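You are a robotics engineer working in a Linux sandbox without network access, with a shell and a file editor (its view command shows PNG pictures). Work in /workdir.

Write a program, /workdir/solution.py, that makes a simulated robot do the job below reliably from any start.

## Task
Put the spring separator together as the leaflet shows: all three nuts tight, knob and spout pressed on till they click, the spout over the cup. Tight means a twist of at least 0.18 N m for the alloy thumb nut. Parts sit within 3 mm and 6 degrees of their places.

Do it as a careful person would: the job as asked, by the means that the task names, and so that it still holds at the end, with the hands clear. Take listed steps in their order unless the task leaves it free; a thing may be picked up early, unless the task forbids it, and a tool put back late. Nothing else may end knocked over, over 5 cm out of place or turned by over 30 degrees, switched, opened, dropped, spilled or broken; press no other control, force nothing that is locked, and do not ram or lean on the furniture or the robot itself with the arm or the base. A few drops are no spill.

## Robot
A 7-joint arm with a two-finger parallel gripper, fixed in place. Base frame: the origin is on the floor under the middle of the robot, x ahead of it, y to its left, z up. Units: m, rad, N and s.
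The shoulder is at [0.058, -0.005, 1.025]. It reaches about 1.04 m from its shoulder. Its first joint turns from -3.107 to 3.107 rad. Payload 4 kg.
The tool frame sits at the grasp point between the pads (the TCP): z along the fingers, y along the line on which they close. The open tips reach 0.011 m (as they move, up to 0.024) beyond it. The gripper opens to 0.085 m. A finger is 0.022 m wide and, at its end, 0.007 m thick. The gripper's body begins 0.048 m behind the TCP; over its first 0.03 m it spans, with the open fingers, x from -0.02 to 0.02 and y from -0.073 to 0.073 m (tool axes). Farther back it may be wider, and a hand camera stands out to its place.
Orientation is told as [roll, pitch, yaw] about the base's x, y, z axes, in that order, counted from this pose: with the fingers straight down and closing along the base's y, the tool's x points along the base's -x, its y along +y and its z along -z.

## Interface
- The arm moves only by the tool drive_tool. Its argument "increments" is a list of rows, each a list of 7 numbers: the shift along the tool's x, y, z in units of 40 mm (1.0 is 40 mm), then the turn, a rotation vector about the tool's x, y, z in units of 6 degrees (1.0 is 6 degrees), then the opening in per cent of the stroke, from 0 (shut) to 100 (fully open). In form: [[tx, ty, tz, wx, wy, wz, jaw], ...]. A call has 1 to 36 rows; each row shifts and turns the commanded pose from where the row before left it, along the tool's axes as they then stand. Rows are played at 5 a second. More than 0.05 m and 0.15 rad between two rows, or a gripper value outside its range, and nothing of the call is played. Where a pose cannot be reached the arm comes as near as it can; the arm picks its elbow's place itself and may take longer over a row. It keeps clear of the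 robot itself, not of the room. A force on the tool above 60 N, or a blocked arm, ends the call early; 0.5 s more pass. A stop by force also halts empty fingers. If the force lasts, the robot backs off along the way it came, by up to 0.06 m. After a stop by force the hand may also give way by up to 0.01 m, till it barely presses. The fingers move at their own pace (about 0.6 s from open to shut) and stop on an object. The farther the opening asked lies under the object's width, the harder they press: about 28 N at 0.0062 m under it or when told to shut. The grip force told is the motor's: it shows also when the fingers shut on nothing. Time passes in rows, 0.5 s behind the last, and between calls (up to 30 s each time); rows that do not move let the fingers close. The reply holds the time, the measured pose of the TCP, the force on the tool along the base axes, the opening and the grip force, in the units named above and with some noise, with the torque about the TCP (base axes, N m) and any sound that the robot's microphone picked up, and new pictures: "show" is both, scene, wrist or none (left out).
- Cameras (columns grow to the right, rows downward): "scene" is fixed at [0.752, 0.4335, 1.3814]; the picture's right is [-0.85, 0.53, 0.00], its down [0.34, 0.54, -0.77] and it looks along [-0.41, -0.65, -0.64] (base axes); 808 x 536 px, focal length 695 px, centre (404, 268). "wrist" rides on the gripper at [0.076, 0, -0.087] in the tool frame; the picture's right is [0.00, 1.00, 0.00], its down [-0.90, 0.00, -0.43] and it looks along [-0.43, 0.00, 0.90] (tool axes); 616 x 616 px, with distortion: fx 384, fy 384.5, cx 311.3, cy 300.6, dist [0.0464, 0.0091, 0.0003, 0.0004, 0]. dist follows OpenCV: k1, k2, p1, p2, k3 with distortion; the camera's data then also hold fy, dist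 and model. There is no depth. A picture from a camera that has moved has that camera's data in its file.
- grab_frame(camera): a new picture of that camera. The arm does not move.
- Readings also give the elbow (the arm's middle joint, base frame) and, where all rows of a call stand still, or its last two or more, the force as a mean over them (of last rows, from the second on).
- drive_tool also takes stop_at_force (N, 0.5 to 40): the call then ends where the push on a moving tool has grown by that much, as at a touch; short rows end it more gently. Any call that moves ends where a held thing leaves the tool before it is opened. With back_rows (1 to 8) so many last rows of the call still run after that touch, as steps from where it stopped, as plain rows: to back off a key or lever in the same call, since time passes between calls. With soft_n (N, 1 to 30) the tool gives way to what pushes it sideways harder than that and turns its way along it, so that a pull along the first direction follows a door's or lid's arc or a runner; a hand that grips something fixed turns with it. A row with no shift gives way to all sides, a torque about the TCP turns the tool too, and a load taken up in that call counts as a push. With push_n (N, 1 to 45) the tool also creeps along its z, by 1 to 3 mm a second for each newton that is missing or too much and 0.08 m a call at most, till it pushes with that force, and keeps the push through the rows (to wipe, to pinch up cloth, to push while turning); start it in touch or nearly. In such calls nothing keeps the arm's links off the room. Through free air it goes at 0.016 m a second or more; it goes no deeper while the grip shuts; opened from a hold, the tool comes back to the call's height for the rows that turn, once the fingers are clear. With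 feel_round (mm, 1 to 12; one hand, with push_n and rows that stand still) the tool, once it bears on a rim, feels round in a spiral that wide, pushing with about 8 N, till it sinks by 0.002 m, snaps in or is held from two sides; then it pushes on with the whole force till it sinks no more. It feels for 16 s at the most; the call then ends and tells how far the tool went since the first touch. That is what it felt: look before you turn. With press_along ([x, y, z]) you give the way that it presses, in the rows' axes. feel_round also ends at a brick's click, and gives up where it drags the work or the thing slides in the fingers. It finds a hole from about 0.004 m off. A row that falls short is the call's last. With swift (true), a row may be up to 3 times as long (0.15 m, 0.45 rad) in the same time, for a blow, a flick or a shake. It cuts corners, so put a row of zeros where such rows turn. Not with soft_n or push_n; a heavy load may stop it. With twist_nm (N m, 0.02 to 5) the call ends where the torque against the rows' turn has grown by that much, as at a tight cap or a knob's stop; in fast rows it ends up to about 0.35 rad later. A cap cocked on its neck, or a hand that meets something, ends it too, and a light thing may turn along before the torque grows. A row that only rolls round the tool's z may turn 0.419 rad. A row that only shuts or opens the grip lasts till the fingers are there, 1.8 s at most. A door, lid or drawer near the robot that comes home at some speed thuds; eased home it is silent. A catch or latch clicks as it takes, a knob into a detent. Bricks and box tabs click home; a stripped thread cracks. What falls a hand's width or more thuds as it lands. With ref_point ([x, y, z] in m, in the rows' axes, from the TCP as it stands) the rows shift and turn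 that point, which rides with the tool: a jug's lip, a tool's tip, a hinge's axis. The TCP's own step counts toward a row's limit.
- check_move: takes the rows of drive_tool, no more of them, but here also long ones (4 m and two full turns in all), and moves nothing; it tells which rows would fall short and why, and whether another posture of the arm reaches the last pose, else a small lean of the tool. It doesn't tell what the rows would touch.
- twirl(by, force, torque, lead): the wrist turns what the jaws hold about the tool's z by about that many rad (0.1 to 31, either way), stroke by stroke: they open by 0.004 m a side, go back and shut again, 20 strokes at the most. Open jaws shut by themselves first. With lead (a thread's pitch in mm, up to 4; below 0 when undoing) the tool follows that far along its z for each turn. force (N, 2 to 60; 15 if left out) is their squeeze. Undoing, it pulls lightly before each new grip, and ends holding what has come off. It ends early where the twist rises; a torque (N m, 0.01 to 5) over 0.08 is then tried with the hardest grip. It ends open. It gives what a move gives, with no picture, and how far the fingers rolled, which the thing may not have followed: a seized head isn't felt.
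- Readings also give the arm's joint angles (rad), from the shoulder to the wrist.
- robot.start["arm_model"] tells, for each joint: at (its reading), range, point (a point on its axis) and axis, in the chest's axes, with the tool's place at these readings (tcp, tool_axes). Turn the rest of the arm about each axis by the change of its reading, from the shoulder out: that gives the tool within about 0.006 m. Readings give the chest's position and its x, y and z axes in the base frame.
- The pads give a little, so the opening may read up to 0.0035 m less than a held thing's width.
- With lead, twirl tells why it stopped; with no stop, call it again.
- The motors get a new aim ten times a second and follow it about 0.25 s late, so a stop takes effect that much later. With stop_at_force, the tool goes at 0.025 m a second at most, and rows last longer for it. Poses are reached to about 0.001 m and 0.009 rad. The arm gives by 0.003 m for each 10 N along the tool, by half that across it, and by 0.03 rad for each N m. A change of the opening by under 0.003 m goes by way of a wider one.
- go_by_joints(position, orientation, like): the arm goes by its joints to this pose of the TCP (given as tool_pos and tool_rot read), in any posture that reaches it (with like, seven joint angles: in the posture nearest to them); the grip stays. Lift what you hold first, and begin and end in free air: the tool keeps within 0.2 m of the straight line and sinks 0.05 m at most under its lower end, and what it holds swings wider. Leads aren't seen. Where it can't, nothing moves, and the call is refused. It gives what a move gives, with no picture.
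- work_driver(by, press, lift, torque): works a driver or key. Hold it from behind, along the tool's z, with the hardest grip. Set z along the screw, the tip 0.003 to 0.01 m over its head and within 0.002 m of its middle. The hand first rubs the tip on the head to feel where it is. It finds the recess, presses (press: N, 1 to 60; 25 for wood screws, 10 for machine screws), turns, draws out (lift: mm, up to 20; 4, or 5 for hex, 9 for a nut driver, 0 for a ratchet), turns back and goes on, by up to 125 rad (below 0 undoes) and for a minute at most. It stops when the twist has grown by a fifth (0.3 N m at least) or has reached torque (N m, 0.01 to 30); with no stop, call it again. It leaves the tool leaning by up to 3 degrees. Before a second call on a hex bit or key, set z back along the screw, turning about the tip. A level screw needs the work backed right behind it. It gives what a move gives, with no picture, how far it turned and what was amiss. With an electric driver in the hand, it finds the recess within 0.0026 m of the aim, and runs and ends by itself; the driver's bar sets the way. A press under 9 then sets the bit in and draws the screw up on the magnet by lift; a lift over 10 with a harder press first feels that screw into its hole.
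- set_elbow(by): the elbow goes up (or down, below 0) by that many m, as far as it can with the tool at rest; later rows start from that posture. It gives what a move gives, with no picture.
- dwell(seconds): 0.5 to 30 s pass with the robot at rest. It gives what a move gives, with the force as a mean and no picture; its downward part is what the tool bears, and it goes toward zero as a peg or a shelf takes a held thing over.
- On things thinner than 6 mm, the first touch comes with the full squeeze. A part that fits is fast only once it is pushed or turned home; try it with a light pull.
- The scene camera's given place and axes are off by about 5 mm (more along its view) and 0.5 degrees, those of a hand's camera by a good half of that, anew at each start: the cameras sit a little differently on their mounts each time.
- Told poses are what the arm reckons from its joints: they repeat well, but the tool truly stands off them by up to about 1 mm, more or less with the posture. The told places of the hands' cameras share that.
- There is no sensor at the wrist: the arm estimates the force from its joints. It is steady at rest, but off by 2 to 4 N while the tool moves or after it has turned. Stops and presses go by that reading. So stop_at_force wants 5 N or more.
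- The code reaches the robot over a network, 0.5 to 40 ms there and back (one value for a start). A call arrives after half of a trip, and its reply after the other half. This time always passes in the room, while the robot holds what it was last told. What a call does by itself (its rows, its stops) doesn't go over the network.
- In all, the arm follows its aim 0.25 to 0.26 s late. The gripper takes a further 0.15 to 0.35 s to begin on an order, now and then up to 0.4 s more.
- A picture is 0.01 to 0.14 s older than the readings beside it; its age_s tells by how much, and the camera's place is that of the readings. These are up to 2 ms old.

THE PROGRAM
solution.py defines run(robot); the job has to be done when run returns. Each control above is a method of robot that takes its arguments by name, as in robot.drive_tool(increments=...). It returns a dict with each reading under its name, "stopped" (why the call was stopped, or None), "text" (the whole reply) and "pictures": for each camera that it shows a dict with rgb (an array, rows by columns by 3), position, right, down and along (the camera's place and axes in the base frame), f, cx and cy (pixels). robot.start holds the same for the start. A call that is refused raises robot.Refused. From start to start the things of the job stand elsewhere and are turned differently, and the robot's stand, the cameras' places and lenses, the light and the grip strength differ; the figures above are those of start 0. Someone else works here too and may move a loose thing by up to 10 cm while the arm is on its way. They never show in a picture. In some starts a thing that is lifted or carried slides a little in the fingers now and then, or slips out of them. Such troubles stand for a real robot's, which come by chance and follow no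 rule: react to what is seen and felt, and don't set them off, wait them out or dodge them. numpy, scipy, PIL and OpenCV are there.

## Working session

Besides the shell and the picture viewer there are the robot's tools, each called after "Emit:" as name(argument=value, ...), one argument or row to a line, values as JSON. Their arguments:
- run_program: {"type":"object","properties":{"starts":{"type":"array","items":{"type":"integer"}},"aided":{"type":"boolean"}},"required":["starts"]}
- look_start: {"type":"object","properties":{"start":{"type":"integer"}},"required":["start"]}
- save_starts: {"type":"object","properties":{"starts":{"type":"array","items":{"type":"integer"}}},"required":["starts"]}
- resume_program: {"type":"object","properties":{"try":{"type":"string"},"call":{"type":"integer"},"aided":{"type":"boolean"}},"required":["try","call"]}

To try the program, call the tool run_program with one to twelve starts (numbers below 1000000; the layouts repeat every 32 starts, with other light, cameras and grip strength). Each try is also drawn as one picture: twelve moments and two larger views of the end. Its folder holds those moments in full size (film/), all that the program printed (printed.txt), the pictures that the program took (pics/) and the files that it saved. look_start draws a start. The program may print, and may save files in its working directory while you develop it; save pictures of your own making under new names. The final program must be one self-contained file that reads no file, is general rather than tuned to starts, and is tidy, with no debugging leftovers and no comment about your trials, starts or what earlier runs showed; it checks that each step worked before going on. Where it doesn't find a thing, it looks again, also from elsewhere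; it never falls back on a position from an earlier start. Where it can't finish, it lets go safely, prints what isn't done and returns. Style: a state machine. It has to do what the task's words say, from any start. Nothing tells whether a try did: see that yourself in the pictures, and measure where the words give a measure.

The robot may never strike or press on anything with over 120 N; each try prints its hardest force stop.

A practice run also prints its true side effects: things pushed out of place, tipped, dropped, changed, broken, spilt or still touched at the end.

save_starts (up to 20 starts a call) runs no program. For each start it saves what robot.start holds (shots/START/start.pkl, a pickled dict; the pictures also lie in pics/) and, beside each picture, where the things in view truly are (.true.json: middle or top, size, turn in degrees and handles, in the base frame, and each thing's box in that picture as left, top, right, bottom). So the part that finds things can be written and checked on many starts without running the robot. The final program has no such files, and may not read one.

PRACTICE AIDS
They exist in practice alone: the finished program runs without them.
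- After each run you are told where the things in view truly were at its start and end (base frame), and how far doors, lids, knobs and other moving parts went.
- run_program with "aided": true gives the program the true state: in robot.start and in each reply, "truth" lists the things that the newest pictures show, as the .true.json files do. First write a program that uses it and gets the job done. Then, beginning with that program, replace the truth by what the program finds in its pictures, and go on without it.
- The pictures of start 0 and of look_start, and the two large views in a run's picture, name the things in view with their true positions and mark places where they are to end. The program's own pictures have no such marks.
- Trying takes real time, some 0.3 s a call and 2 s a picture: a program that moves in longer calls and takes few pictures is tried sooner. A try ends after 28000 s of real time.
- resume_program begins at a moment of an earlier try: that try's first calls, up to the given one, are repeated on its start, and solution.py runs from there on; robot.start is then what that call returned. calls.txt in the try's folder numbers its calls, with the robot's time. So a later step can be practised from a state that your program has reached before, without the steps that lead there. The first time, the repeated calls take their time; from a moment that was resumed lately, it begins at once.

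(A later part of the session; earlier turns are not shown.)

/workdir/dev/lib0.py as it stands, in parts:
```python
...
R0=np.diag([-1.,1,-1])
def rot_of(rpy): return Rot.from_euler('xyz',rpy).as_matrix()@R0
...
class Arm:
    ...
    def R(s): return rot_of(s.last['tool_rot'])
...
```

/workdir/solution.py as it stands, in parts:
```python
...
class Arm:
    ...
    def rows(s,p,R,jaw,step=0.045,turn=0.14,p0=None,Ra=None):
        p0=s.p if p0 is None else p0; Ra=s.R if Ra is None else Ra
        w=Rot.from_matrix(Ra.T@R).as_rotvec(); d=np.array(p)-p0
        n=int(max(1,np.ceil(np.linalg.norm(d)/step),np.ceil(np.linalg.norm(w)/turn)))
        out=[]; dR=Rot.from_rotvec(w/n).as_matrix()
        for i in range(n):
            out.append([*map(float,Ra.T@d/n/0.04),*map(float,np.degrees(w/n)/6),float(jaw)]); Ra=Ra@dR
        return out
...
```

View /workdir/dev/a.png

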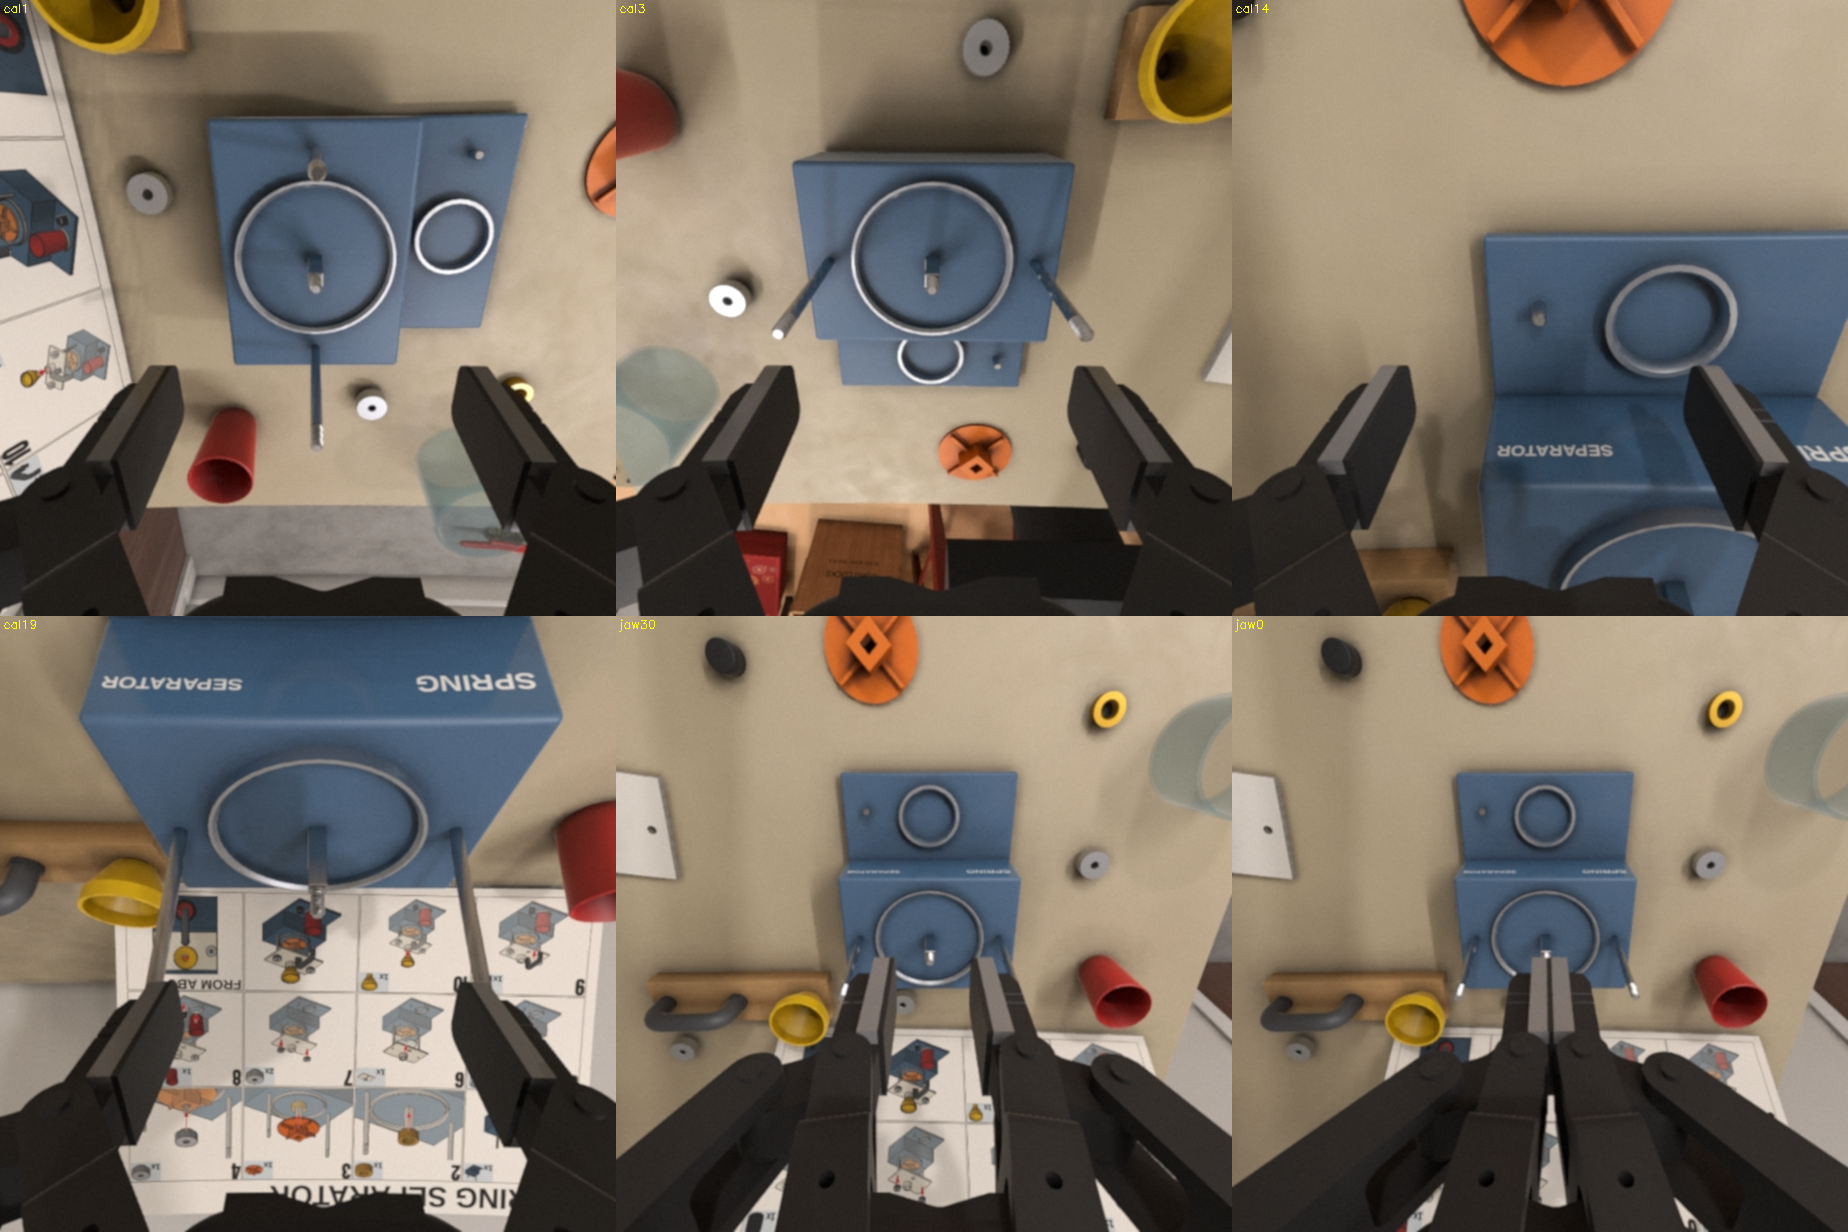

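View /workdir/dev/b.png

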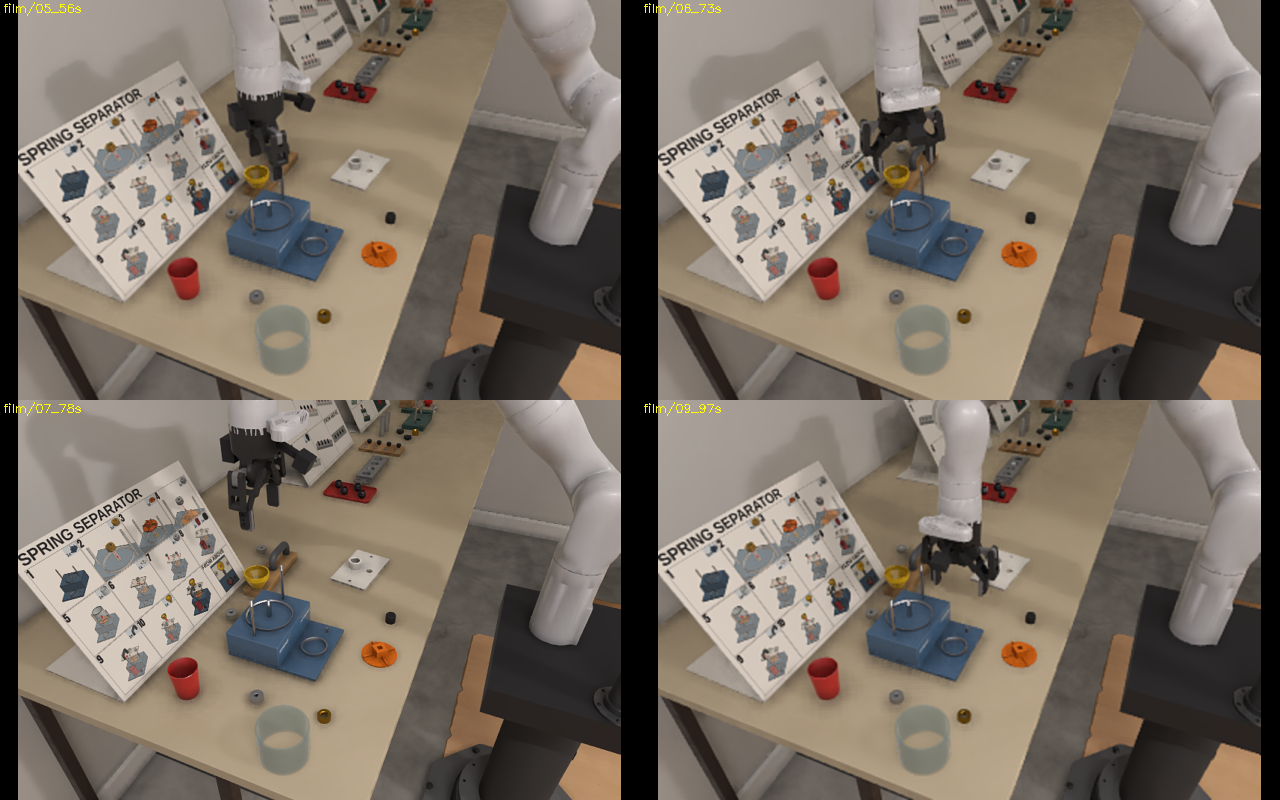

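```bash
cd /workdir; cat > dev/v0.py <<'E'
import numpy as np, pickle, cv2
from scipy.spatial.transform import Rotation as Rot
from scipy.optimize import least_squares
from scipy.ndimage import map_coordinates
from lib0 import rot_of
np.set_printoptions(precision=4,suppress=True,linewidth=160)
class View:
    def __init__(s,d,mount=np.zeros(6)):
        s.d=d; s.rgb=d['rgb']; s.R0=Rot.from_matrix(np.column_stack([d['right'],d['down'],d['along']])).as_matrix(); s.p0=np.array(d['position'])
        s.K=np.array([[d['f'],0,d['cx']],[0,d.get('fy',d['f']),d['cy']],[0,0,1]]); s.dist=np.array(d.get('dist',np.zeros(5)),float); s.set(mount)
    def set(s,m):
        s.R=s.R0@Rot.from_rotvec(m[3:6]).as_matrix(); s.p=s.p0+s.R0@m[:3]; return s
    def project(s,P):
        c=(np.asarray(P)-s.p)@s.R; x,y=c[...,0]/c[...,2],c[...,1]/c[...,2]; k1,k2,p1,p2,k3=s.dist
        r=x*x+y*y; g=1+r*(k1+r*(k2+r*k3))
        return np.stack([s.K[0,0]*(x*g+2*p1*x*y+p2*(r+2*x*x))+s.K[0,2],s.K[1,1]*(y*g+p1*(r+2*y*y)+2*p2*x*y)+s.K[1,2]],-1)
    def ray(s,uv):
        n=cv2.undistortPoints(np.array(uv,float).reshape(-1,1,2),s.K,s.dist).reshape(-1,2)
        return np.c_[n,np.ones(len(n))]@s.R.T
    def plane(s,uv,z):
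        r=s.ray(uv); return s.p+r*((z-s.p[2])/r[:,2])[:,None]
    def ortho(s,c,half,res,ax=np.eye(3)[:2]):
        g=np.arange(-half,half+res/2,res); A,B=np.meshgrid(g,-g)
        uv=s.project(np.array(c)+A[...,None]*ax[0]+B[...,None]*ax[1]).astype(np.float32)
        return cv2.remap(s.rgb,uv[...,0],uv[...,1],cv2.INTER_CUBIC)
def load(f,m=np.zeros(6)): return View(pickle.load(open(f,'rb')),m)
E
cat > dev/ba0.py <<'E'
from v0 import *
D='../runs/005_start1/'
obs={'cal1':dict(BR=(208,118),FR=(422,118),BL=(234,364),FL=(397,364),LR=(527,113),LL=(481,327),PR=(317,171),PL=(317,445),S=(315,286),K=(479,155)),
'cal3':dict(BL=(177,163),BR=(458,164),FL=(199,339),FR=(433,341),LL=(227,385),LR=(402,387),PL=(162,334),PR=(472,335),S=(316,287),K=(381,364)),
'cal14':dict(LR=(252,236),K=(306,319)),
'cal19':dict(FR=(81,101),FL=(562,100),S=(318,298)),
'jaw30':dict(LR=(225,156),LL=(401,156),FR=(223,263),FL=(404,263),PL=(402,378),K=(250,197))}
V={k:load(D+k+'.pkl') for k in obs}
names=sorted({n for o in obs.values() for n in o})
def res(x):
    P=dict(zip(names,x[6:].reshape(-1,3))); r=[]
    for k,o in obs.items():
        V[k].set(x[:6])
        for n,uv in o.items(): r+=list(V[k].project(P[n])-uv)
    return np.r_[r,x[:3]/0.003,x[3:6]/0.005]
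s=least_squares(res,np.r_[np.zeros(6),np.tile([0.57,0.24,0.78],len(names))],x_scale=0.01)
print(s.x[:6],np.std(s.fun))
for n,p in zip(names,s.x[6:].reshape(-1,3)): print(n,p)
for i in range(20):
    v=load(D+f'cal{i}.pkl'); R=rot_of(v.d['tool_rot']); print(R.T@(v.p0-v.d['tool_pos']),Rot.from_matrix(R.T@v.R0).as_euler('zyx')) if i%2==0 else 0
E
cd dev; python3 ba0.py
```

```text
[-0.0021  0.0017  0.0006  0.0027  0.0013 -0.0075] 0.8394394751061605
BL [0.6365 0.3121 0.7955]
BR [0.6374 0.1665 0.7925]
FL [0.5297 0.3128 0.7933]
FR [0.5312 0.1662 0.7928]
K [0.4852 0.1865 0.7551]
LL [0.4544 0.3125 0.7432]
LR [0.4557 0.1654 0.743 ]
PL [0.5826 0.2992 0.8768]
PR [0.5843 0.1806 0.8782]
S [0.5844 0.2399 0.8339]
[ 0.077   0.0007 -0.0865] [ 1.5713 -0.4458  0.0004]
[ 0.0762  0.0007 -0.0866] [ 1.5701 -0.4452 -0.    ]
[ 0.0756 -0.0002 -0.0865] [ 1.5724 -0.4441  0.001 ]
[ 0.0763 -0.0006 -0.0867] [ 1.5698 -0.4436 -0.0012]
[ 0.0769 -0.0004 -0.0867] [ 1.5702 -0.4446 -0.0011]
[ 0.0752  0.0006 -0.0869] [ 1.5712 -0.4438  0.0002]
[ 0.0757  0.0004 -0.0868] [ 1.5711 -0.4453  0.001 ]
[ 0.0769 -0.0005 -0.0864] [ 1.5712 -0.4451 -0.0012]
[ 0.0775 -0.0004 -0.0865] [ 1.5707 -0.4461 -0.0006]
[ 0.0772 -0.0003 -0.0872] [ 1.5716 -0.4445  0.0004]
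```

```bash
cd /workdir/dev; cat > c1.py <<'E'
from v0 import *
import glob
RC=Rot.from_euler('zyx',[np.pi/2,-0.4445,0]).as_matrix(); PC=np.array([0.0763,0,-0.0867])
fs=[f'../runs/005_start1/cal{i}.pkl' for i in range(20)]+[f'../runs/005_start1/jaw{i}.pkl' for i in (60,30,0)]+sorted(glob.glob('../runs/004_start1/*_far.pkl'))
for f in fs:
    v=load(f); R=rot_of(v.d['tool_rot']); Rt=v.R0@RC.T
    print(f[-12:],np.round(v.d['tool_pos'],2),np.round(v.d['tool_rot'],3),(1000*(v.p0-Rt@PC-v.d['tool_pos'])).round(1),(1000*Rot.from_matrix(Rt@R.T).as_rotvec()).round(1))
for s in range(0,32,3):
    d=pickle.load(open(f'../shots/{s}/start.pkl','rb')); v=View(d['pictures']['wrist']); R=rot_of(d['tool_rot']); Rt=v.R0@RC.T
    print(s,(1000*(v.p0-Rt@PC-d['tool_pos'])).round(1),(1000*Rot.from_matrix(Rt@R.T).as_rotvec()).round(1),v.K[:2].ravel(),v.dist)
E
python3 c1.py
```

```text
rt1/cal0.pkl [0.58 0.24 0.92] [-0.002 -0.005  0.906] [-0.9 -0.1 -0.1] [ 0.9 -1.  -0.4]
rt1/cal1.pkl [0.58 0.24 0.92] [ 0.002 -0.002  1.564] [-0.5 -0.4 -0.1] [ 0.2 -0.6  0.3]
rt1/cal2.pkl [0.59 0.24 0.92] [0.005 0.    2.398] [-0.6 -0.4 -0. ] [0.7 0.3 0.7]
rt1/cal3.pkl [0.58 0.24 0.92] [-0.005  0.002 -3.136] [-0.9  0.1 -0.1] [ 1.  -0.1 -0.9]
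rt1/cal4.pkl [0.58 0.24 0.92] [ 0.005 -0.003 -2.387] [-0.7 -0.2 -0.2] [ 0.5 -0.1 -1.4]
rt1/cal5.pkl [0.58 0.24 0.92] [ 0.002  0.    -1.571] [-0.8 -0.2 -0.1] [ 0.6 -0.6  0.8]
rt1/cal6.pkl [0.58 0.24 0.92] [ 0.002 -0.002 -0.784] [-0.4 -0.2 -0.1] [1.1 0.1 0.9]
rt1/cal7.pkl [0.58 0.24 0.92] [ 0.004  0.007 -0.004] [-0.8 -0.5  0.1] [-0.5 -1.  -0.1]
rt1/cal8.pkl [0.59 0.24 1.02] [-0.003 -0.002 -0.004] [-0.6 -0.2 -0. ] [ 0.9 -0.1  0.5]
rt1/cal9.pkl [0.59 0.24 1.02] [-0.007  0.002 -1.566] [-1.1 -0.3 -0.4] [-0.6 -1.   0.6]
t1/cal10.pkl [0.59 0.24 1.02] [-0.002  0.002  3.138] [-1.1 -0.5  0.1] [ 0.1 -0.7 -0.3]
t1/cal11.pkl [0.58 0.24 1.02] [-0.003  0.002  1.569] [-0.9 -0.6  0. ] [ 0.8 -1.3 -0.6]
t1/cal12.pkl [0.5  0.24 0.92] [0.    0.    3.138] [-0.7 -0.3  0.2] [ 0.8  0.8 -0.3]
t1/cal13.pkl [0.5  0.19 0.86] [-0.002  0.    -1.574] [-1.3 -0.3 -0.1] [ 1.  -1.1 -0.9]
t1/cal14.pkl [0.49 0.19 0.8 ] [ 0.003 -0.006 -0.003] [-0.5 -0.4 -0.3] [ 1.3 -0.6 -0.3]
t1/cal15.pkl [0.5  0.24 0.92] [ 0.002  0.003 -0.004] [-0.7 -0.5 -0.1] [ 0.5 -0.2  0.5]
t1/cal16.pkl [0.62 0.18 0.92] [-0.005  0.002 -0.002] [-1.  -0.3 -0. ] [ 0.5 -1.6  0.1]
t1/cal17.pkl [0.62 0.3  0.92] [ 0.002 -0.003 -0.002] [-0.9 -0.4  0.1] [ 0.7 -1.7  0.8]
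t1/cal18.pkl [0.6  0.3  0.92] [ 0.    -0.597  0.   ] [-1.1 -0.4 -0.1] [ 0.4  0.  -0.6]
t1/cal19.pkl [0.56 0.24 0.88] [-0.004 -0.707 -0.004] [-1.2 -0.3 -0.2] [0.4 0.1 1.3]
t1/jaw60.pkl [0.5  0.24 1.  ] [ 0.002  0.    -0.005] [-0.9 -0.6 -0.2] [ 0.7 -0.5  0.8]
t1/jaw30.pkl [0.5  0.24 1.  ] [ 0.002  0.    -0.005] [-0.9 -0.6 -0.3] [ 0.7 -0.4  0.7]
rt1/jaw0.pkl [0.5  0.24 1.  ] [ 0.002  0.    -0.005] [-0.9 -0.6 -0.3] [ 0.7 -0.4  0.7]
llar_far.pkl [0.41 0.38 0.93] [-0.003 -0.002  0.   ] [-1.1 -0.2  0. ] [ 0.4  0.2 -0.2]
over_far.pkl [ 0.5  -0.07  0.93] [0.    0.003 0.001] [-0.9 -0.4 -0. ] [ 0.6 -1.1  0.9]
/cup_far.pkl [0.63 0.41 0.93] [ 0.002 -0.004 -0.002] [-0.9 -0.5 -0.1] [-0.4  0.1  1. ]
drum_far.pkl [0.45 0.47 0.93] [ 0.009 -0.014 -0.002] [-0.7 -0.3 -0.2] [ 0.2  0.1 -0.1]
nnel_far.pkl [0.69 0.11 0.93] [-0.002  0.004  0.   ] [-0.9 -0.2  0. ] [ 2.2 -1.8  0.5]
knob_far.pkl [0.38 0.09 0.93] [ 0.005 -0.007  0.003] [-0.8 -0.8  0.3] [ 0.  -0.8 -0.3]
/nut_far.pkl [0.54 0.39 0.93] [ 0.002 -0.004 -0.002] [-0.7 -0.5  0.1] [ 0.4 -1.   0.9]
otor_far.pkl [0.37 0.2  0.93] [-0.059  0.018 -0.011] [-0.7 -0.4  0.1] [ 0.7 -2.  -0.3]
pout_far.pkl [ 0.68 -0.    0.93] [-0.003 -0.003 -0.007] [-0.9 -0.3  0.3] [ 0.7 -0.9  1. ]
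0 [-0.6  0.6 -0.1] [-0.5  0.6 -1. ] [384.    0.  311.3   0.  384.5 300.6] [0.0464 0.0091 0.0003 0.0004 0.    ]
3 [-1.1  0.1 -0.3] [-0.4  1.7  1.2] [384.    0.  311.3   0.  384.5 300.6] [0.0464 0.0091 0.0003 0.0004 0.    ]
6 [-1.1 -0.1 -0.6] [-0.9  0.7 -0.9] [384.    0.  311.3   0.  384.5 300.6] [0.0464 0.0091 0.0003 0.0004 0.    ]
9 [-0.5  0.7 -0.1] [-1.2 -1.   1.6] [384.    0.  311.3   0.  384.5 300.6] [0.0464 0.0091 0.0003 0.0004 0.    ]
12 [ 0.9  0.4 -0.3] [1.4 0.6 0.3] [384.    0.  311.3   0.  384.5 300.6] [0.0464 0.0091 0.0003 0.0004 0.    ]
15 [-0.7  0.4  0. ] [-0.6 -1.5 -0.5] [384.    0.  311.3   0.  384.5 300.6] [0.0464 0.0091 0.0003 0.0004 0.    ]
18 [ 0.3 -0.9  0.1] [ 1.8 -1.3  0.8] [384.    0.  311.3   0.  384.5 300.6] [0.0464 0.0091 0.0003 0.0004 0.    ]
21 [ 0.5 -0.7 -0.1] [-0.8  0.9 -0.6] [384.    0.  311.3   0.  384.5 300.6] [0.0464 0.0091 0.0003 0.0004 0.    ]
24 [-1.1 -0.5  0.1] [-0.4 -0.5  0.5] [384.    0.  311.3   0.  384.5 300.6] [0.0464 0.0091 0.0003 0.0004 0.    ]
27 [-1.  -0.4  0. ] [-1.7 -0.5  0. ] [384.    0.  311.3   0.  384.5 300.6] [0.0464 0.0091 0.0003 0.0004 0.    ]
30 [-0.1  0.8  0.1] [ 0.5  0.1 -1. ] [384.    0.  311.3   0.  384.5 300.6] [0.0464 0.0091 0.0003 0.0004 0.    ]
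```

```bash
cd /workdir/dev; cat > ba1.py <<'E'
from v0 import *
import sys
D='../runs/005_start1/'
RC=Rot.from_euler('zyx',[np.pi/2,-0.4445,0]).as_matrix(); PC=np.array([0.0763,0,-0.0867])
V=[load(D+f'cal{i}.pkl') for i in range(18)]+[load(D+'jaw60.pkl')]
G=dict(x=0.5844,y=0.24,yaw=0,bx0=-0.055,bx1=0.054,by=0.074,bz=0.792,px=-0.13,py=0.075,pz=0.742,r0=0.044,r1=0.048,rz=0.798,cx=-0.097,c0=0.023,c1=0.027,cz=0.748)
def model(g):
    out=[]
    def seg(a,b,n,ch):
        P=np.linspace(a,b,22)[1:-1]; out.append((P,np.tile(n,(len(P),1)),ch))
    def ring(c,r,z,sg,n):
        t=np.arange(n)*2*np.pi/n; N=np.c_[np.cos(t),np.sin(t),0*t]; out.append((N*r+[c,0,z],N*sg,0))
    seg([g['bx1'],-g['by'],g['bz']],[g['bx1'],g['by'],g['bz']],[1,0,0],1)
    seg([g['px'],-g['py'],g['pz']],[g['px'],g['py'],g['pz']],[-1,0,0],1)
    for s in (1,-1):
        seg([-0.054,s*g['by'],g['bz']],[g['bx1'],s*g['by'],g['bz']],[0,s,0],1)
        seg([g['px'],s*g['py'],g['pz']],[-0.06,s*g['py'],g['pz']],[0,s,0],1)
    ring(0,g['r0'],g['rz'],1,60); ring(0,g['r1'],g['rz'],-1,60); ring(g['cx'],g['c0'],g['cz'],1,40); ring(g['cx'],g['c1'],g['cz'],-1,40)
    P=np.vstack([o[0] for o in out]); N=np.vstack([o[1] for o in out]); k=np.concatenate([[o[2]]*len(o[0]) for o in out]); idx=np.concatenate([[i]*len(o[0]) for i,o in enumerate(out)])
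    R=Rot.from_euler('z',g['yaw']).as_matrix()
    return P@R.T+[g['x'],g['y'],0],N@R.T,k,idx
def edges(v,P,N,reach):
    ch=v.rgb[...,2].astype(float)-v.rgb[...,0]
    uv=v.project(P); T=np.cross([0,0,1],N); t=v.project(P+1e-4*T)-uv; t/=np.linalg.norm(t,axis=1)[:,None]
    n=np.c_[t[:,1],-t[:,0]]; n*=np.sign(np.sum(n*(v.project(P+1e-4*N)-uv),1))[:,None]
    s=np.arange(-reach-1,reach+1.01,0.25)
    q=uv[:,None,None]+s[None,:,None,None]*n[:,None,None]+np.array([-2,-1,0,1,2])[None,None,:,None]*t[:,None,None]
    pr=map_coordinates(ch,[q[...,1],q[...,0]],order=1,mode='nearest').mean(2)
    g=pr[:,:-8]-pr[:,8:]; s=s[4:-4]; i=g.argmax(1); a=np.arange(len(i)); ok=(i>0)&(i<len(s)-1)&(g.max(1)>10)&(uv.min(1)>5)&(uv[:,0]<610)&((uv[:,1]<355)|(abs(uv[:,0]-315)<120)&(uv[:,1]<560))
    i=i.clip(1,len(s)-2); l,c,r=g[a,i-1],g[a,i],g[a,i+1]; o=s[i]+0.25*0.5*(l-r)/np.minimum(l-2*c+r,-1e-6)
    return uv+n*o[:,None],n,ok
def visible(v,P,N,k,g):
    ok=(k==0)|(np.sum((v.p-P)*N,1)<0)
    f=(0.793-P[:,2])/(v.p[2]-P[:,2]); Q=P+(v.p-P)*f[:,None]
    return ok&~((P[:,2]<0.78)&(Q[:,0]-g['x']>-0.058))
keys=[k for k in G if k!='bx0']
x=np.r_[[-0.0021,0.0017,0.0006,0.0027,0.0013,-0.0075],[G[k] for k in keys]]
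if len(sys.argv)>1:
    for v in V: R=rot_of(v.d['tool_rot']); v.R0=R@RC; v.p0=v.d['tool_pos']+R@PC
for reach in (6,4,3,2):
    g=dict(zip(keys,x[6:])); P,N,k,idx=model(g); E=[]
    for v in V:
        v.set(x[:6]); e,n,ok=edges(v,P,N,reach); E.append((e,n,ok&visible(v,P,N,k,g)))
    def res(x):
        P=model(dict(zip(keys,x[6:])))[0]
        return np.concatenate([np.sum((v.set(x[:6]).project(P[ok])-e[ok])*n[ok],1) for v,(e,n,ok) in zip(V,E)])
    s=least_squares(res,x,x_scale=0.001,loss='soft_l1',f_scale=0.3); x=s.x; print(len(s.fun),np.median(abs(s.fun)))
print(x[:6]*1000,{k:round(float(a)*1000,2) for k,a in zip(keys,x[6:])})
P=model(dict(zip(keys,x[6:])))[0]
for v,(e,n,ok) in zip(V,E):
    f=lambda m:np.sum((v.set(m).project(P[ok])-e[ok])*n[ok],1)
    r0=np.median(abs(f(x[:6]))); c=np.array([x[6],x[7],0.8]); loc=(c-v.p)@v.R
    s=least_squares(f,x[:6],x_scale=0.001,loss='soft_l1',f_scale=0.3); v.set(s.x)
    print(ok.sum(),round(r0,2),round(np.median(abs(s.fun)),2),((s.x-x[:6])*1000).round(1),((v.R@loc+v.p-c)*1000).round(2))
E
python3 ba1.py; python3 ba1.py tool
```

```text
4114 0.3392104480611853
4164 0.32359011296783974
4078 0.3067860632015404
3975 0.28862080014451164
[-2.1222  0.6115 -2.8218 -3.2617  1.146  -3.0916] {'x': 584.19, 'y': 239.66, 'yaw': 1.02, 'bx1': 54.54, 'by': 74.72, 'bz': 793.48, 'px': -130.08, 'py': 74.85, 'pz': 744.09, 'r0': 41.81, 'r1': 46.65, 'rz': 800.68, 'cx': -95.11, 'c0': 22.95, 'c1': 26.44, 'cz': 752.44}
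226 0.38 0.13 [ 0.2  0.1 -0.1  0.4 -2.1  0.5] [ 0.26 -0.17  0.1 ]
179 0.19 0.15 [ 0.2 -0.3 -0.2 -0.9 -1.3  0.6] [ 0.07 -0.14  0.12]
156 0.23 0.13 [-0.  -0.8  0.1 -2.2 -0.4 -0.5] [ 0.23 -0.02 -0.27]
176 0.3 0.19 [-0.2 -0.6 -0.1 -1.4  1.2  1.4] [ 0.3  -0.13 -0.08]
232 0.3 0.2 [ 0.2 -0.4  0.2 -2.5 -0.7  0.6] [-0.15 -0.17 -0.19]
237 0.23 0.17 [ 0.3 -0.1 -0.2 -0.8 -0.7 -0.8] [0.08 0.04 0.2 ]
265 0.37 0.21 [ 0.  -0.1 -0.   0.2 -1.2  0.1] [-0.25 -0.05 -0.02]
274 0.18 0.17 [ 0.7 -0.1  0.1 -0.2 -2.4 -0.2] [-0.    0.14 -0.07]
283 0.23 0.2 [ 1.   0.8  0.2  2.5 -2.2 -0.8] [-0.    0.22  0.  ]
241 0.26 0.25 [ 0.9  0.7  0.4  2.2 -2.5 -0.5] [ 0.12 -0.1  -0.19]
219 0.37 0.34 [-0.8 -0.6  0.7 -1.6  1.6  0.6] [-0.23  0.31 -0.78]
196 0.43 0.22 [-1.5  0.3  1.4  0.9  3.4  0.2] [ 0.46  0.58 -1.18]
196 0.28 0.15 [ 0.2  0.5  0.2  1.7 -0.3  0.1] [-0.21 -0.2   0.08]
171 0.34 0.25 [-1.3 -0.1  0.5 -0.1  6.2  1.3] [-0.36  0.02  0.04]
84 0.42 0.35 [  0.8  -2.1  -0.2 -12.5  -5.2  -1.3] [-0.85  0.15  1.2 ]
242 0.28 0.23 [-0.   1.   0.1  3.9  0.5  0.2] [ 0.15  0.09 -0.25]
156 0.19 0.14 [ 0.6 -0.8 -0.6 -3.1 -3.2  2. ] [-0.11  0.01  0.25]
189 0.3 0.25 [ 0.1 -0.7 -0.3 -2.2  0.4 -1.3] [-0.22  0.07  0.09]
253 0.46 0.28 [ 0.9  5.   0.6 14.2 -1.4 -1.3] [ 0.6   0.46 -0.66]
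4049 0.3632334746226304
4160 0.3368213197619163
4055 0.31594967680276265
3929 0.2946345412564289
[-2.3336 -1.5225  1.6159 -3.4626  1.5122 -2.2597] {'x': 584.88, 'y': 239.85, 'yaw': 0.39, 'bx1': 54.51, 'by': 74.73, 'bz': 788.65, 'px': -130.01, 'py': 74.84, 'pz': 739.38, 'r0': 41.78, 'r1': 46.66, 'rz': 795.88, 'cx': -95.1, 'c0': 22.96, 'c1': 26.41, 'cz': 747.72}
222 0.27 0.11 [ 0.7 -0.2 -0.  -1.2 -3.   0.7] [0.   0.11 0.06]
181 0.36 0.16 [ 0.4 -0.4 -0.2 -0.8 -2.5 -0.2] [ 0.16 -0.29  0.02]
154 0.36 0.11 [ 0.3 -0.9 -0.  -2.4 -1.1 -1.3] [ 0.23 -0.28 -0.19]
173 0.26 0.18 [-0.  -0.4 -0.1 -1.3 -0.6  1.5] [ 0.14  0.11 -0.01]
226 0.23 0.2 [ 0.4 -0.5  0.3 -2.4 -2.   1.6] [-0.12 -0.17 -0.31]
237 0.22 0.18 [ 0.2 -0.3 -0.2 -0.7 -0.3 -1.6] [0.08 0.17 0.12]
266 0.21 0.2 [ 0.4  0.1  0.1  0.9 -1.  -0.8] [ 0.1   0.15 -0.06]
275 0.34 0.18 [ 0.7 -0.2 -0.2 -1.  -3.8 -0.6] [ 0.   -0.1   0.15]
278 0.33 0.19 [ 0.7  0.6 -0.   1.6 -1.  -0.8] [0.   0.38 0.11]
236 0.24 0.24 [ 0.6  0.3  0.6  0.9 -1.7 -0.9] [-0.   -0.25 -0.53]
209 0.29 0.29 [ 0.1 -0.4  0.5 -1.3 -0.1  0.2] [-0.26 -0.09 -0.47]
196 0.49 0.21 [-0.6 -0.1  1.1  0.1  0.9 -0.4] [ 0.4   0.31 -1.09]
193 0.31 0.15 [ 0.6  0.6 -0.1  1.3 -1.5 -0.1] [-0.26 -0.32  0.33]
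160 0.33 0.24 [-1.5 -0.2  0.4 -0.2  5.4  2.2] [-0.66  0.    0.12]
84 0.41 0.32 [  0.8  -1.9  -0.1 -11.9  -4.4  -0.6] [-0.72  0.18  1.06]
243 0.25 0.25 [-0.1  1.1  0.   4.4  0.3 -0.4] [ 0.15  0.   -0.26]
155 0.23 0.14 [ 0.5 -1.2 -0.7 -4.  -2.5  2. ] [-0.35  0.05  0.22]
187 0.31 0.24 [ 0.1 -0.9 -0.4 -3.4  0.3 -2. ] [-0.22  0.04  0.17]
254 0.35 0.27 [ 0.7  4.9  0.6 14.4 -1.2 -2. ] [ 0.58  0.37 -0.72]
```

```bash
cd /workdir/dev; cat >> v0.py <<'E'
RC=Rot.from_euler('zyx',[np.pi/2,-0.4445,0]).as_matrix(); PC=np.array([0.0763,0,-0.0867])
M1=np.array([-2.3336,-1.5225,1.6159,-3.4626,1.5122,-2.2597])/1000; M1[:3]+=RC.T@[0,0,-0.0028]
def loadt(f,m=M1):
    v=load(f); R=rot_of(v.d['tool_rot']); v.R0=R@RC; v.p0=v.d['tool_pos']+R@PC; return v.set(m)
def grid(v,c,half,size=600,ax=np.eye(3)[:2],stepmm=5,name=''):
    res=2*half/size; im=v.ortho(c,half,res,np.array(ax,float))[:size,:size,::-1].copy(); o=im.copy()
    for k in range(-int(half*1000)//stepmm*stepmm,int(half*1000)+1,stepmm):
        q=int(round(size/2+k/1000/res)); col=(0,255,0) if k==0 else (255,255,255)
        cv2.line(o,(q,0),(q,size),col,1); cv2.line(o,(0,q),(size,q),col,1)
        if k%(2*stepmm)==0: cv2.putText(im,str(k),(q,size-4),0,0.4,(0,0,255)); cv2.putText(im,str(-k),(0,q),0,0.4,(0,0,255))
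    cv2.putText(im,name,(30,14),0,0.5,(0,255,255))
    return cv2.addWeighted(im,0.8,o,0.2,0)
def sheet(ims,cols,f='/workdir/dev/a.png'):
    ims=list(ims)
    while len(ims)%cols: ims.append(np.zeros_like(ims[0]))
    cv2.imwrite(f,np.vstack([np.hstack(ims[i:i+cols]) for i in range(0,len(ims),cols)]))
E
cat > m1.py <<'E'
from v0 import *
print(M1)
A='../runs/004_start1/'; B='../runs/005_start1/'
YZ=[[0,1,0],[0,0,1]]
sheet([grid(loadt(A+'collar.pkl'),[0.411,0.381,0.74],0.02,name='collar'),
grid(loadt(A+'rotor.pkl'),[0.37,0.197,0.75],0.02,ax=[[.731,.682,0],[-.682,.731,0]]),
grid(loadt(A+'nut.pkl'),[0.535,0.392,0.745],0.02),
grid(loadt(A+'cover.pkl'),[0.498,-0.066,0.734],0.08,ax=[[.9925,-.122,0],[.122,.9925,0]]),
grid(loadt(A+'cover.pkl'),[0.498+0.015,-0.066-0.0018,0.754],0.02,ax=[[.9925,-.122,0],[.122,.9925,0]]),
grid(loadt(B+'cal19.pkl'),[0.585,0.24,0.812],0.03,ax=YZ,name='spindle z0=.812'),
grid(loadt(B+'cal18.pkl'),[0.585,0.30,0.846],0.04,ax=YZ,name='post z0=.846'),
grid(loadt(B+'cal14.pkl'),[0.485,0.186,0.754],0.02,name='peg'),
grid(loadt(B+'jaw30.pkl'),[0.685,0.04,0.77],0.1,ax=YZ,stepmm=10,name='holder z0=.77'),
],3)
E
python3 m1.py
```

```text
[-0.0023 -0.0003 -0.0009 -0.0035  0.0015 -0.0023]
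```

View /workdir/dev/a.png

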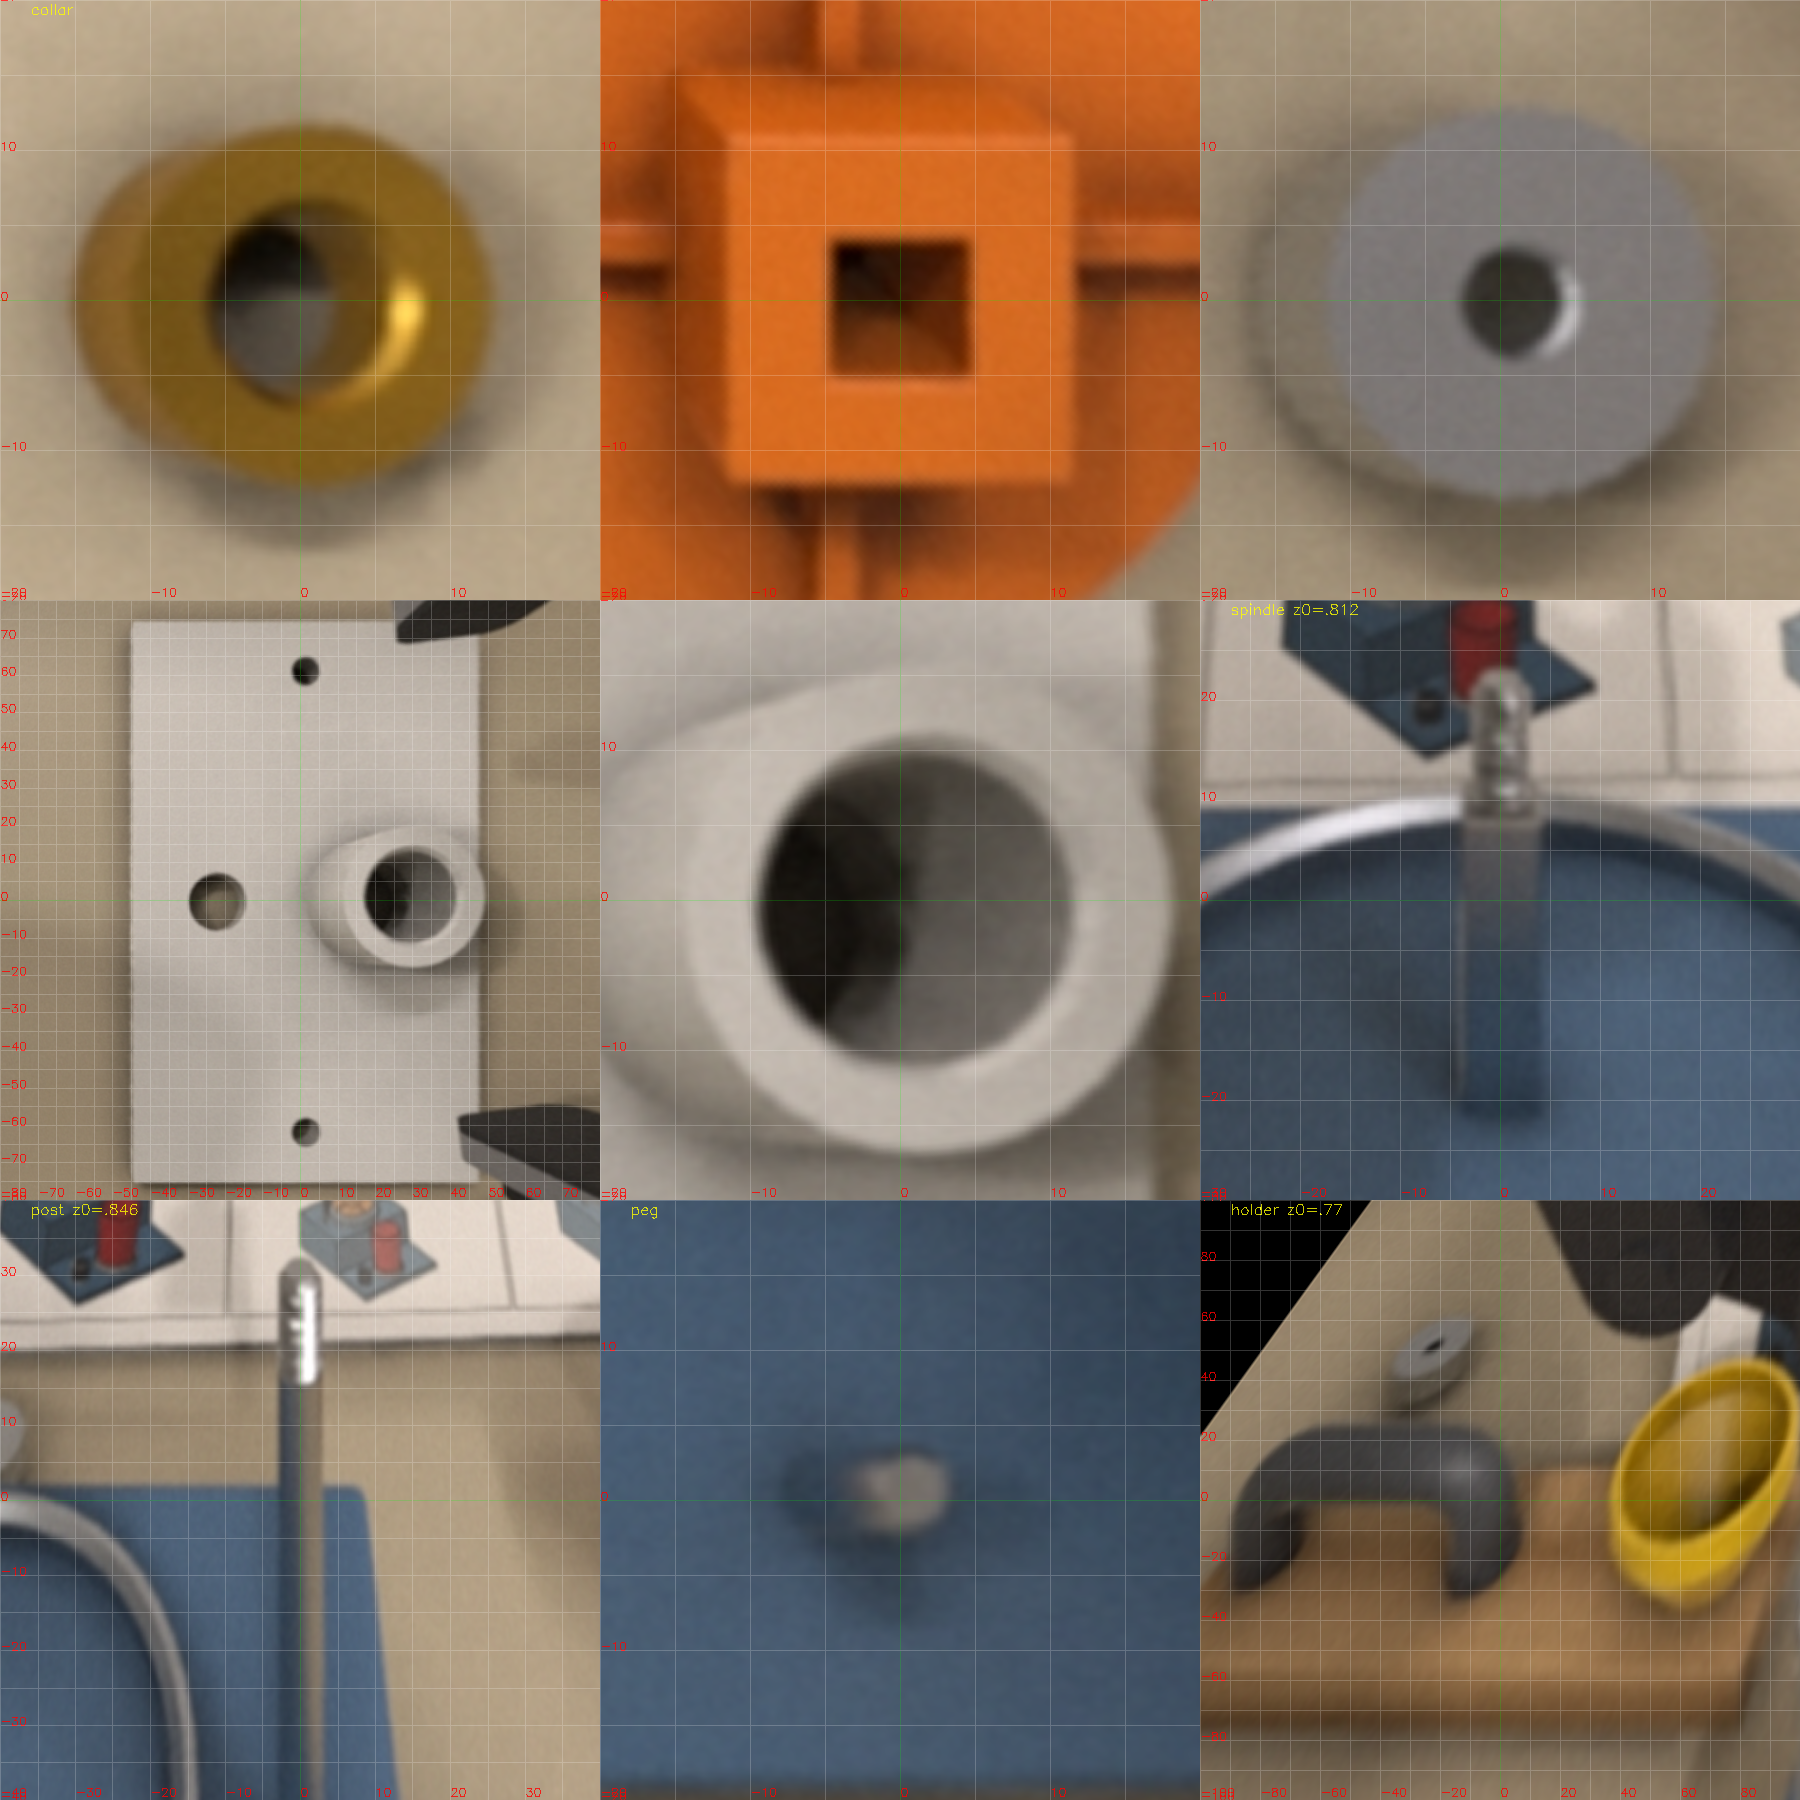

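```bash
cd /workdir; cat > dev/lib1.py <<'E'
import numpy as np, pickle, cv2, json, time
from scipy.spatial.transform import Rotation as Rot
np.set_printoptions(precision=4,suppress=True,linewidth=200)
R0=np.diag([-1.,1,-1])
def frame(p=(0,0,0),R=np.eye(3)):
    T=np.eye(4); T[:3,:3]=R; T[:3,3]=p; return T
def tool(p,yaw=0,pitch=0,roll=0): return frame(p,Rot.from_euler('xyz',[roll,pitch,yaw]).as_matrix()@R0)
def up(T,h): return frame([0,0,h])@T
inv=np.linalg.inv
SKIP=('time_s','tool_pos','tool_rot','force','moment','gripper_width','finger_force','joint angles','elbow','chest position','chest axes','text','pictures','truth','stopped',"joints allow a turn about the tool's z of")
class Arm:
    def __init__(s,robot):
        s.r=robot; s.note(robot.start,'start'); s.aim=s.pose; s.jaw=min(0.085,s.l['gripper_width'])
        if s.l['finger_force']>3: s.jaw=0
    def note(s,l,tag):
        s.l=l; s.pose=tool(l['tool_pos'],*l['tool_rot'][::-1])
        print(tag,l['time_s'],l['tool_pos'],l['tool_rot'],'F',l['force'],'M',l['moment'],'w',l['gripper_width'],l['finger_force'],'q7',l['joint angles'][6],l['stopped'] or '',{k:v for k,v in l.items() if k not in SKIP and k!='arm_model'} or '')
        return l
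    def move(s,T,step=0.04,rest=0,tag='move',**k):
        w=Rot.from_matrix(s.aim[:3,:3].T@T[:3,:3]).as_rotvec(); d=T[:3,3]-s.aim[:3,3]
        n=int(max(1,np.ceil(np.linalg.norm(d)/step-1e-6),np.ceil(np.linalg.norm(w)/0.14))); Ra=s.aim[:3,:3]; rows=[]
        for i in range(n):
            rows.append([*map(float,Ra.T@d/n/0.04),*map(float,np.degrees(w/n)/6),float(s.jaw/0.085*100)]); Ra=Ra@Rot.from_rotvec(w/n).as_matrix()
        rows+=[[0]*6+[float(s.jaw/0.085*100)]]*rest
        l=s.note(s.r.drive_tool(increments=rows,**k),tag)
        s.aim=s.pose if l['stopped'] or 'push_n' in k else T
        return l
    def grip(s,w):
        s.jaw=w; return s.move(s.aim,rest=1,tag='grip')
    def settle(s,T,tol=0.00035):
        s.move(T,step=0.015,rest=2)
        for i in range(5):
            e=s.pose[:3,3]-T[:3,3]
            if np.linalg.norm(e[:2])<tol and abs(e[2])<0.0008: break
            s.aim=frame(T[:3,3]+0.7*e,T[:3,:3]@Rot.from_rotvec(0.5*Rot.from_matrix(T[:3,:3].T@s.pose[:3,:3]).as_rotvec()).as_matrix()); s.move(T,tag=' fine')
    def snap(s,name,cam='wrist',what=None):
        r=s.r.grab_frame(camera=cam)
        d=dict(r['pictures'][cam]); d['tool_pos']=s.l['tool_pos']; d['tool_rot']=s.l['tool_rot']; d['truth']=r.get('truth'); d['width']=s.l['gripper_width']
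        pickle.dump(d,open(name+'.pkl','wb')); cv2.imwrite(name+'.png',d['rgb'][:,:,::-1])
        s.l['truth']=r.get('truth'); s.truth(what)
    def truth(s,what):
        out=[t for t in s.l.get('truth') or [] if what and what in t['name']]
        for t in out: print('   TRUE',{k:v for k,v in t.items() if k not in('size',)})
        return out
    def travel(s,T,h=0.96):
        s.move(up(s.aim,max(0,h-s.aim[2,3])),step=0.025); s.aim=s.pose; s.move(up(T,max(0,h-T[2,3])))
    def pick(s,name,T,opening):
        s.travel(T); s.jaw=opening; s.move(up(T,0.04),rest=2); s.snap(name+'_hover',what=name); s.settle(T); s.grip(0); s.snap(name+'_grip',what=name)
E
cat dev/lib1.py > solution.py; cat >> solution.py <<'E'
def run(robot):
    a=Arm(robot); Y=-np.pi/2
    a.note(robot.go_by_joints(position=[0.45,0.24,1.0],orientation=[0,0,-2.0],like=[0.55,0.5,0,1.2,0,1.45,0.5]),'gbj'); a.aim=a.pose
    a.pick('collar',tool([0.4118,0.3807,0.756],Y-0.4),0.04)
    S=tool([0.585,0.24,0.756+0.062],Y)
    a.travel(S); a.move(up(S,0.06),rest=2); a.snap('collar_over',what='collar'); a.settle(up(S,0.043)); a.snap('collar_near')
    a.move(up(S,-0.002),step=0.003,stop_at_force=6,tag='down'); a.truth('collar')
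    a.move(a.aim,rest=3,tag='rest'); a.move(a.aim,rest=5,push_n=6,tag='push'); a.truth('collar'); a.move(a.aim,rest=3,tag='rest')
    a.grip(0.036); a.move(up(S,0.07),rest=2); a.snap('collar_done',what='collar')
    a.pick('rotor',tool([0.3704,0.1966,0.7655],np.radians(43-180)),0.04)
    S=tool([0.585,0.24,0.7655+0.072],Y)
    a.travel(S); a.move(up(S,0.06),rest=2); a.snap('rotor_over',what='rotor'); a.settle(up(S,0.033)); a.snap('rotor_near')
    a.move(up(S,-0.002),step=0.002,stop_at_force=6,tag='down'); a.truth('rotor')
    if a.pose[2,3]>S[2,3]+0.003: a.move(a.aim,rest=5,push_n=8,feel_round=2,tag='feel'); a.truth('rotor')
    a.grip(0.036); a.move(up(S,0.07),rest=2); a.snap('rotor_done',what='rotor')
    a.pick('nut',tool([0.536,0.3918,0.757],Y),0.04)
    S=tool([0.585,0.24,0.757+0.092],Y)
    a.travel(S); a.move(up(S,0.05),rest=2); a.snap('nut_over',what='nut'); a.settle(up(S,0.014)); a.snap('nut_near')
    a.move(up(S,0),step=0.001,stop_at_force=5,tag='down'); a.truth('nut')
    for i in range(5):
        t=time.time(); l=a.note(robot.twirl(by=20,force=15,torque=0.25,lead=1.0),'twirl'); a.truth('nut'); print(l['text'],time.time()-t)
        if l['stopped']: break
    a.aim=a.pose; a.jaw=0.036; a.move(up(a.aim,0.06),rest=2); a.snap('nut_done',what='base')
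E
```

```text
(no output)
```

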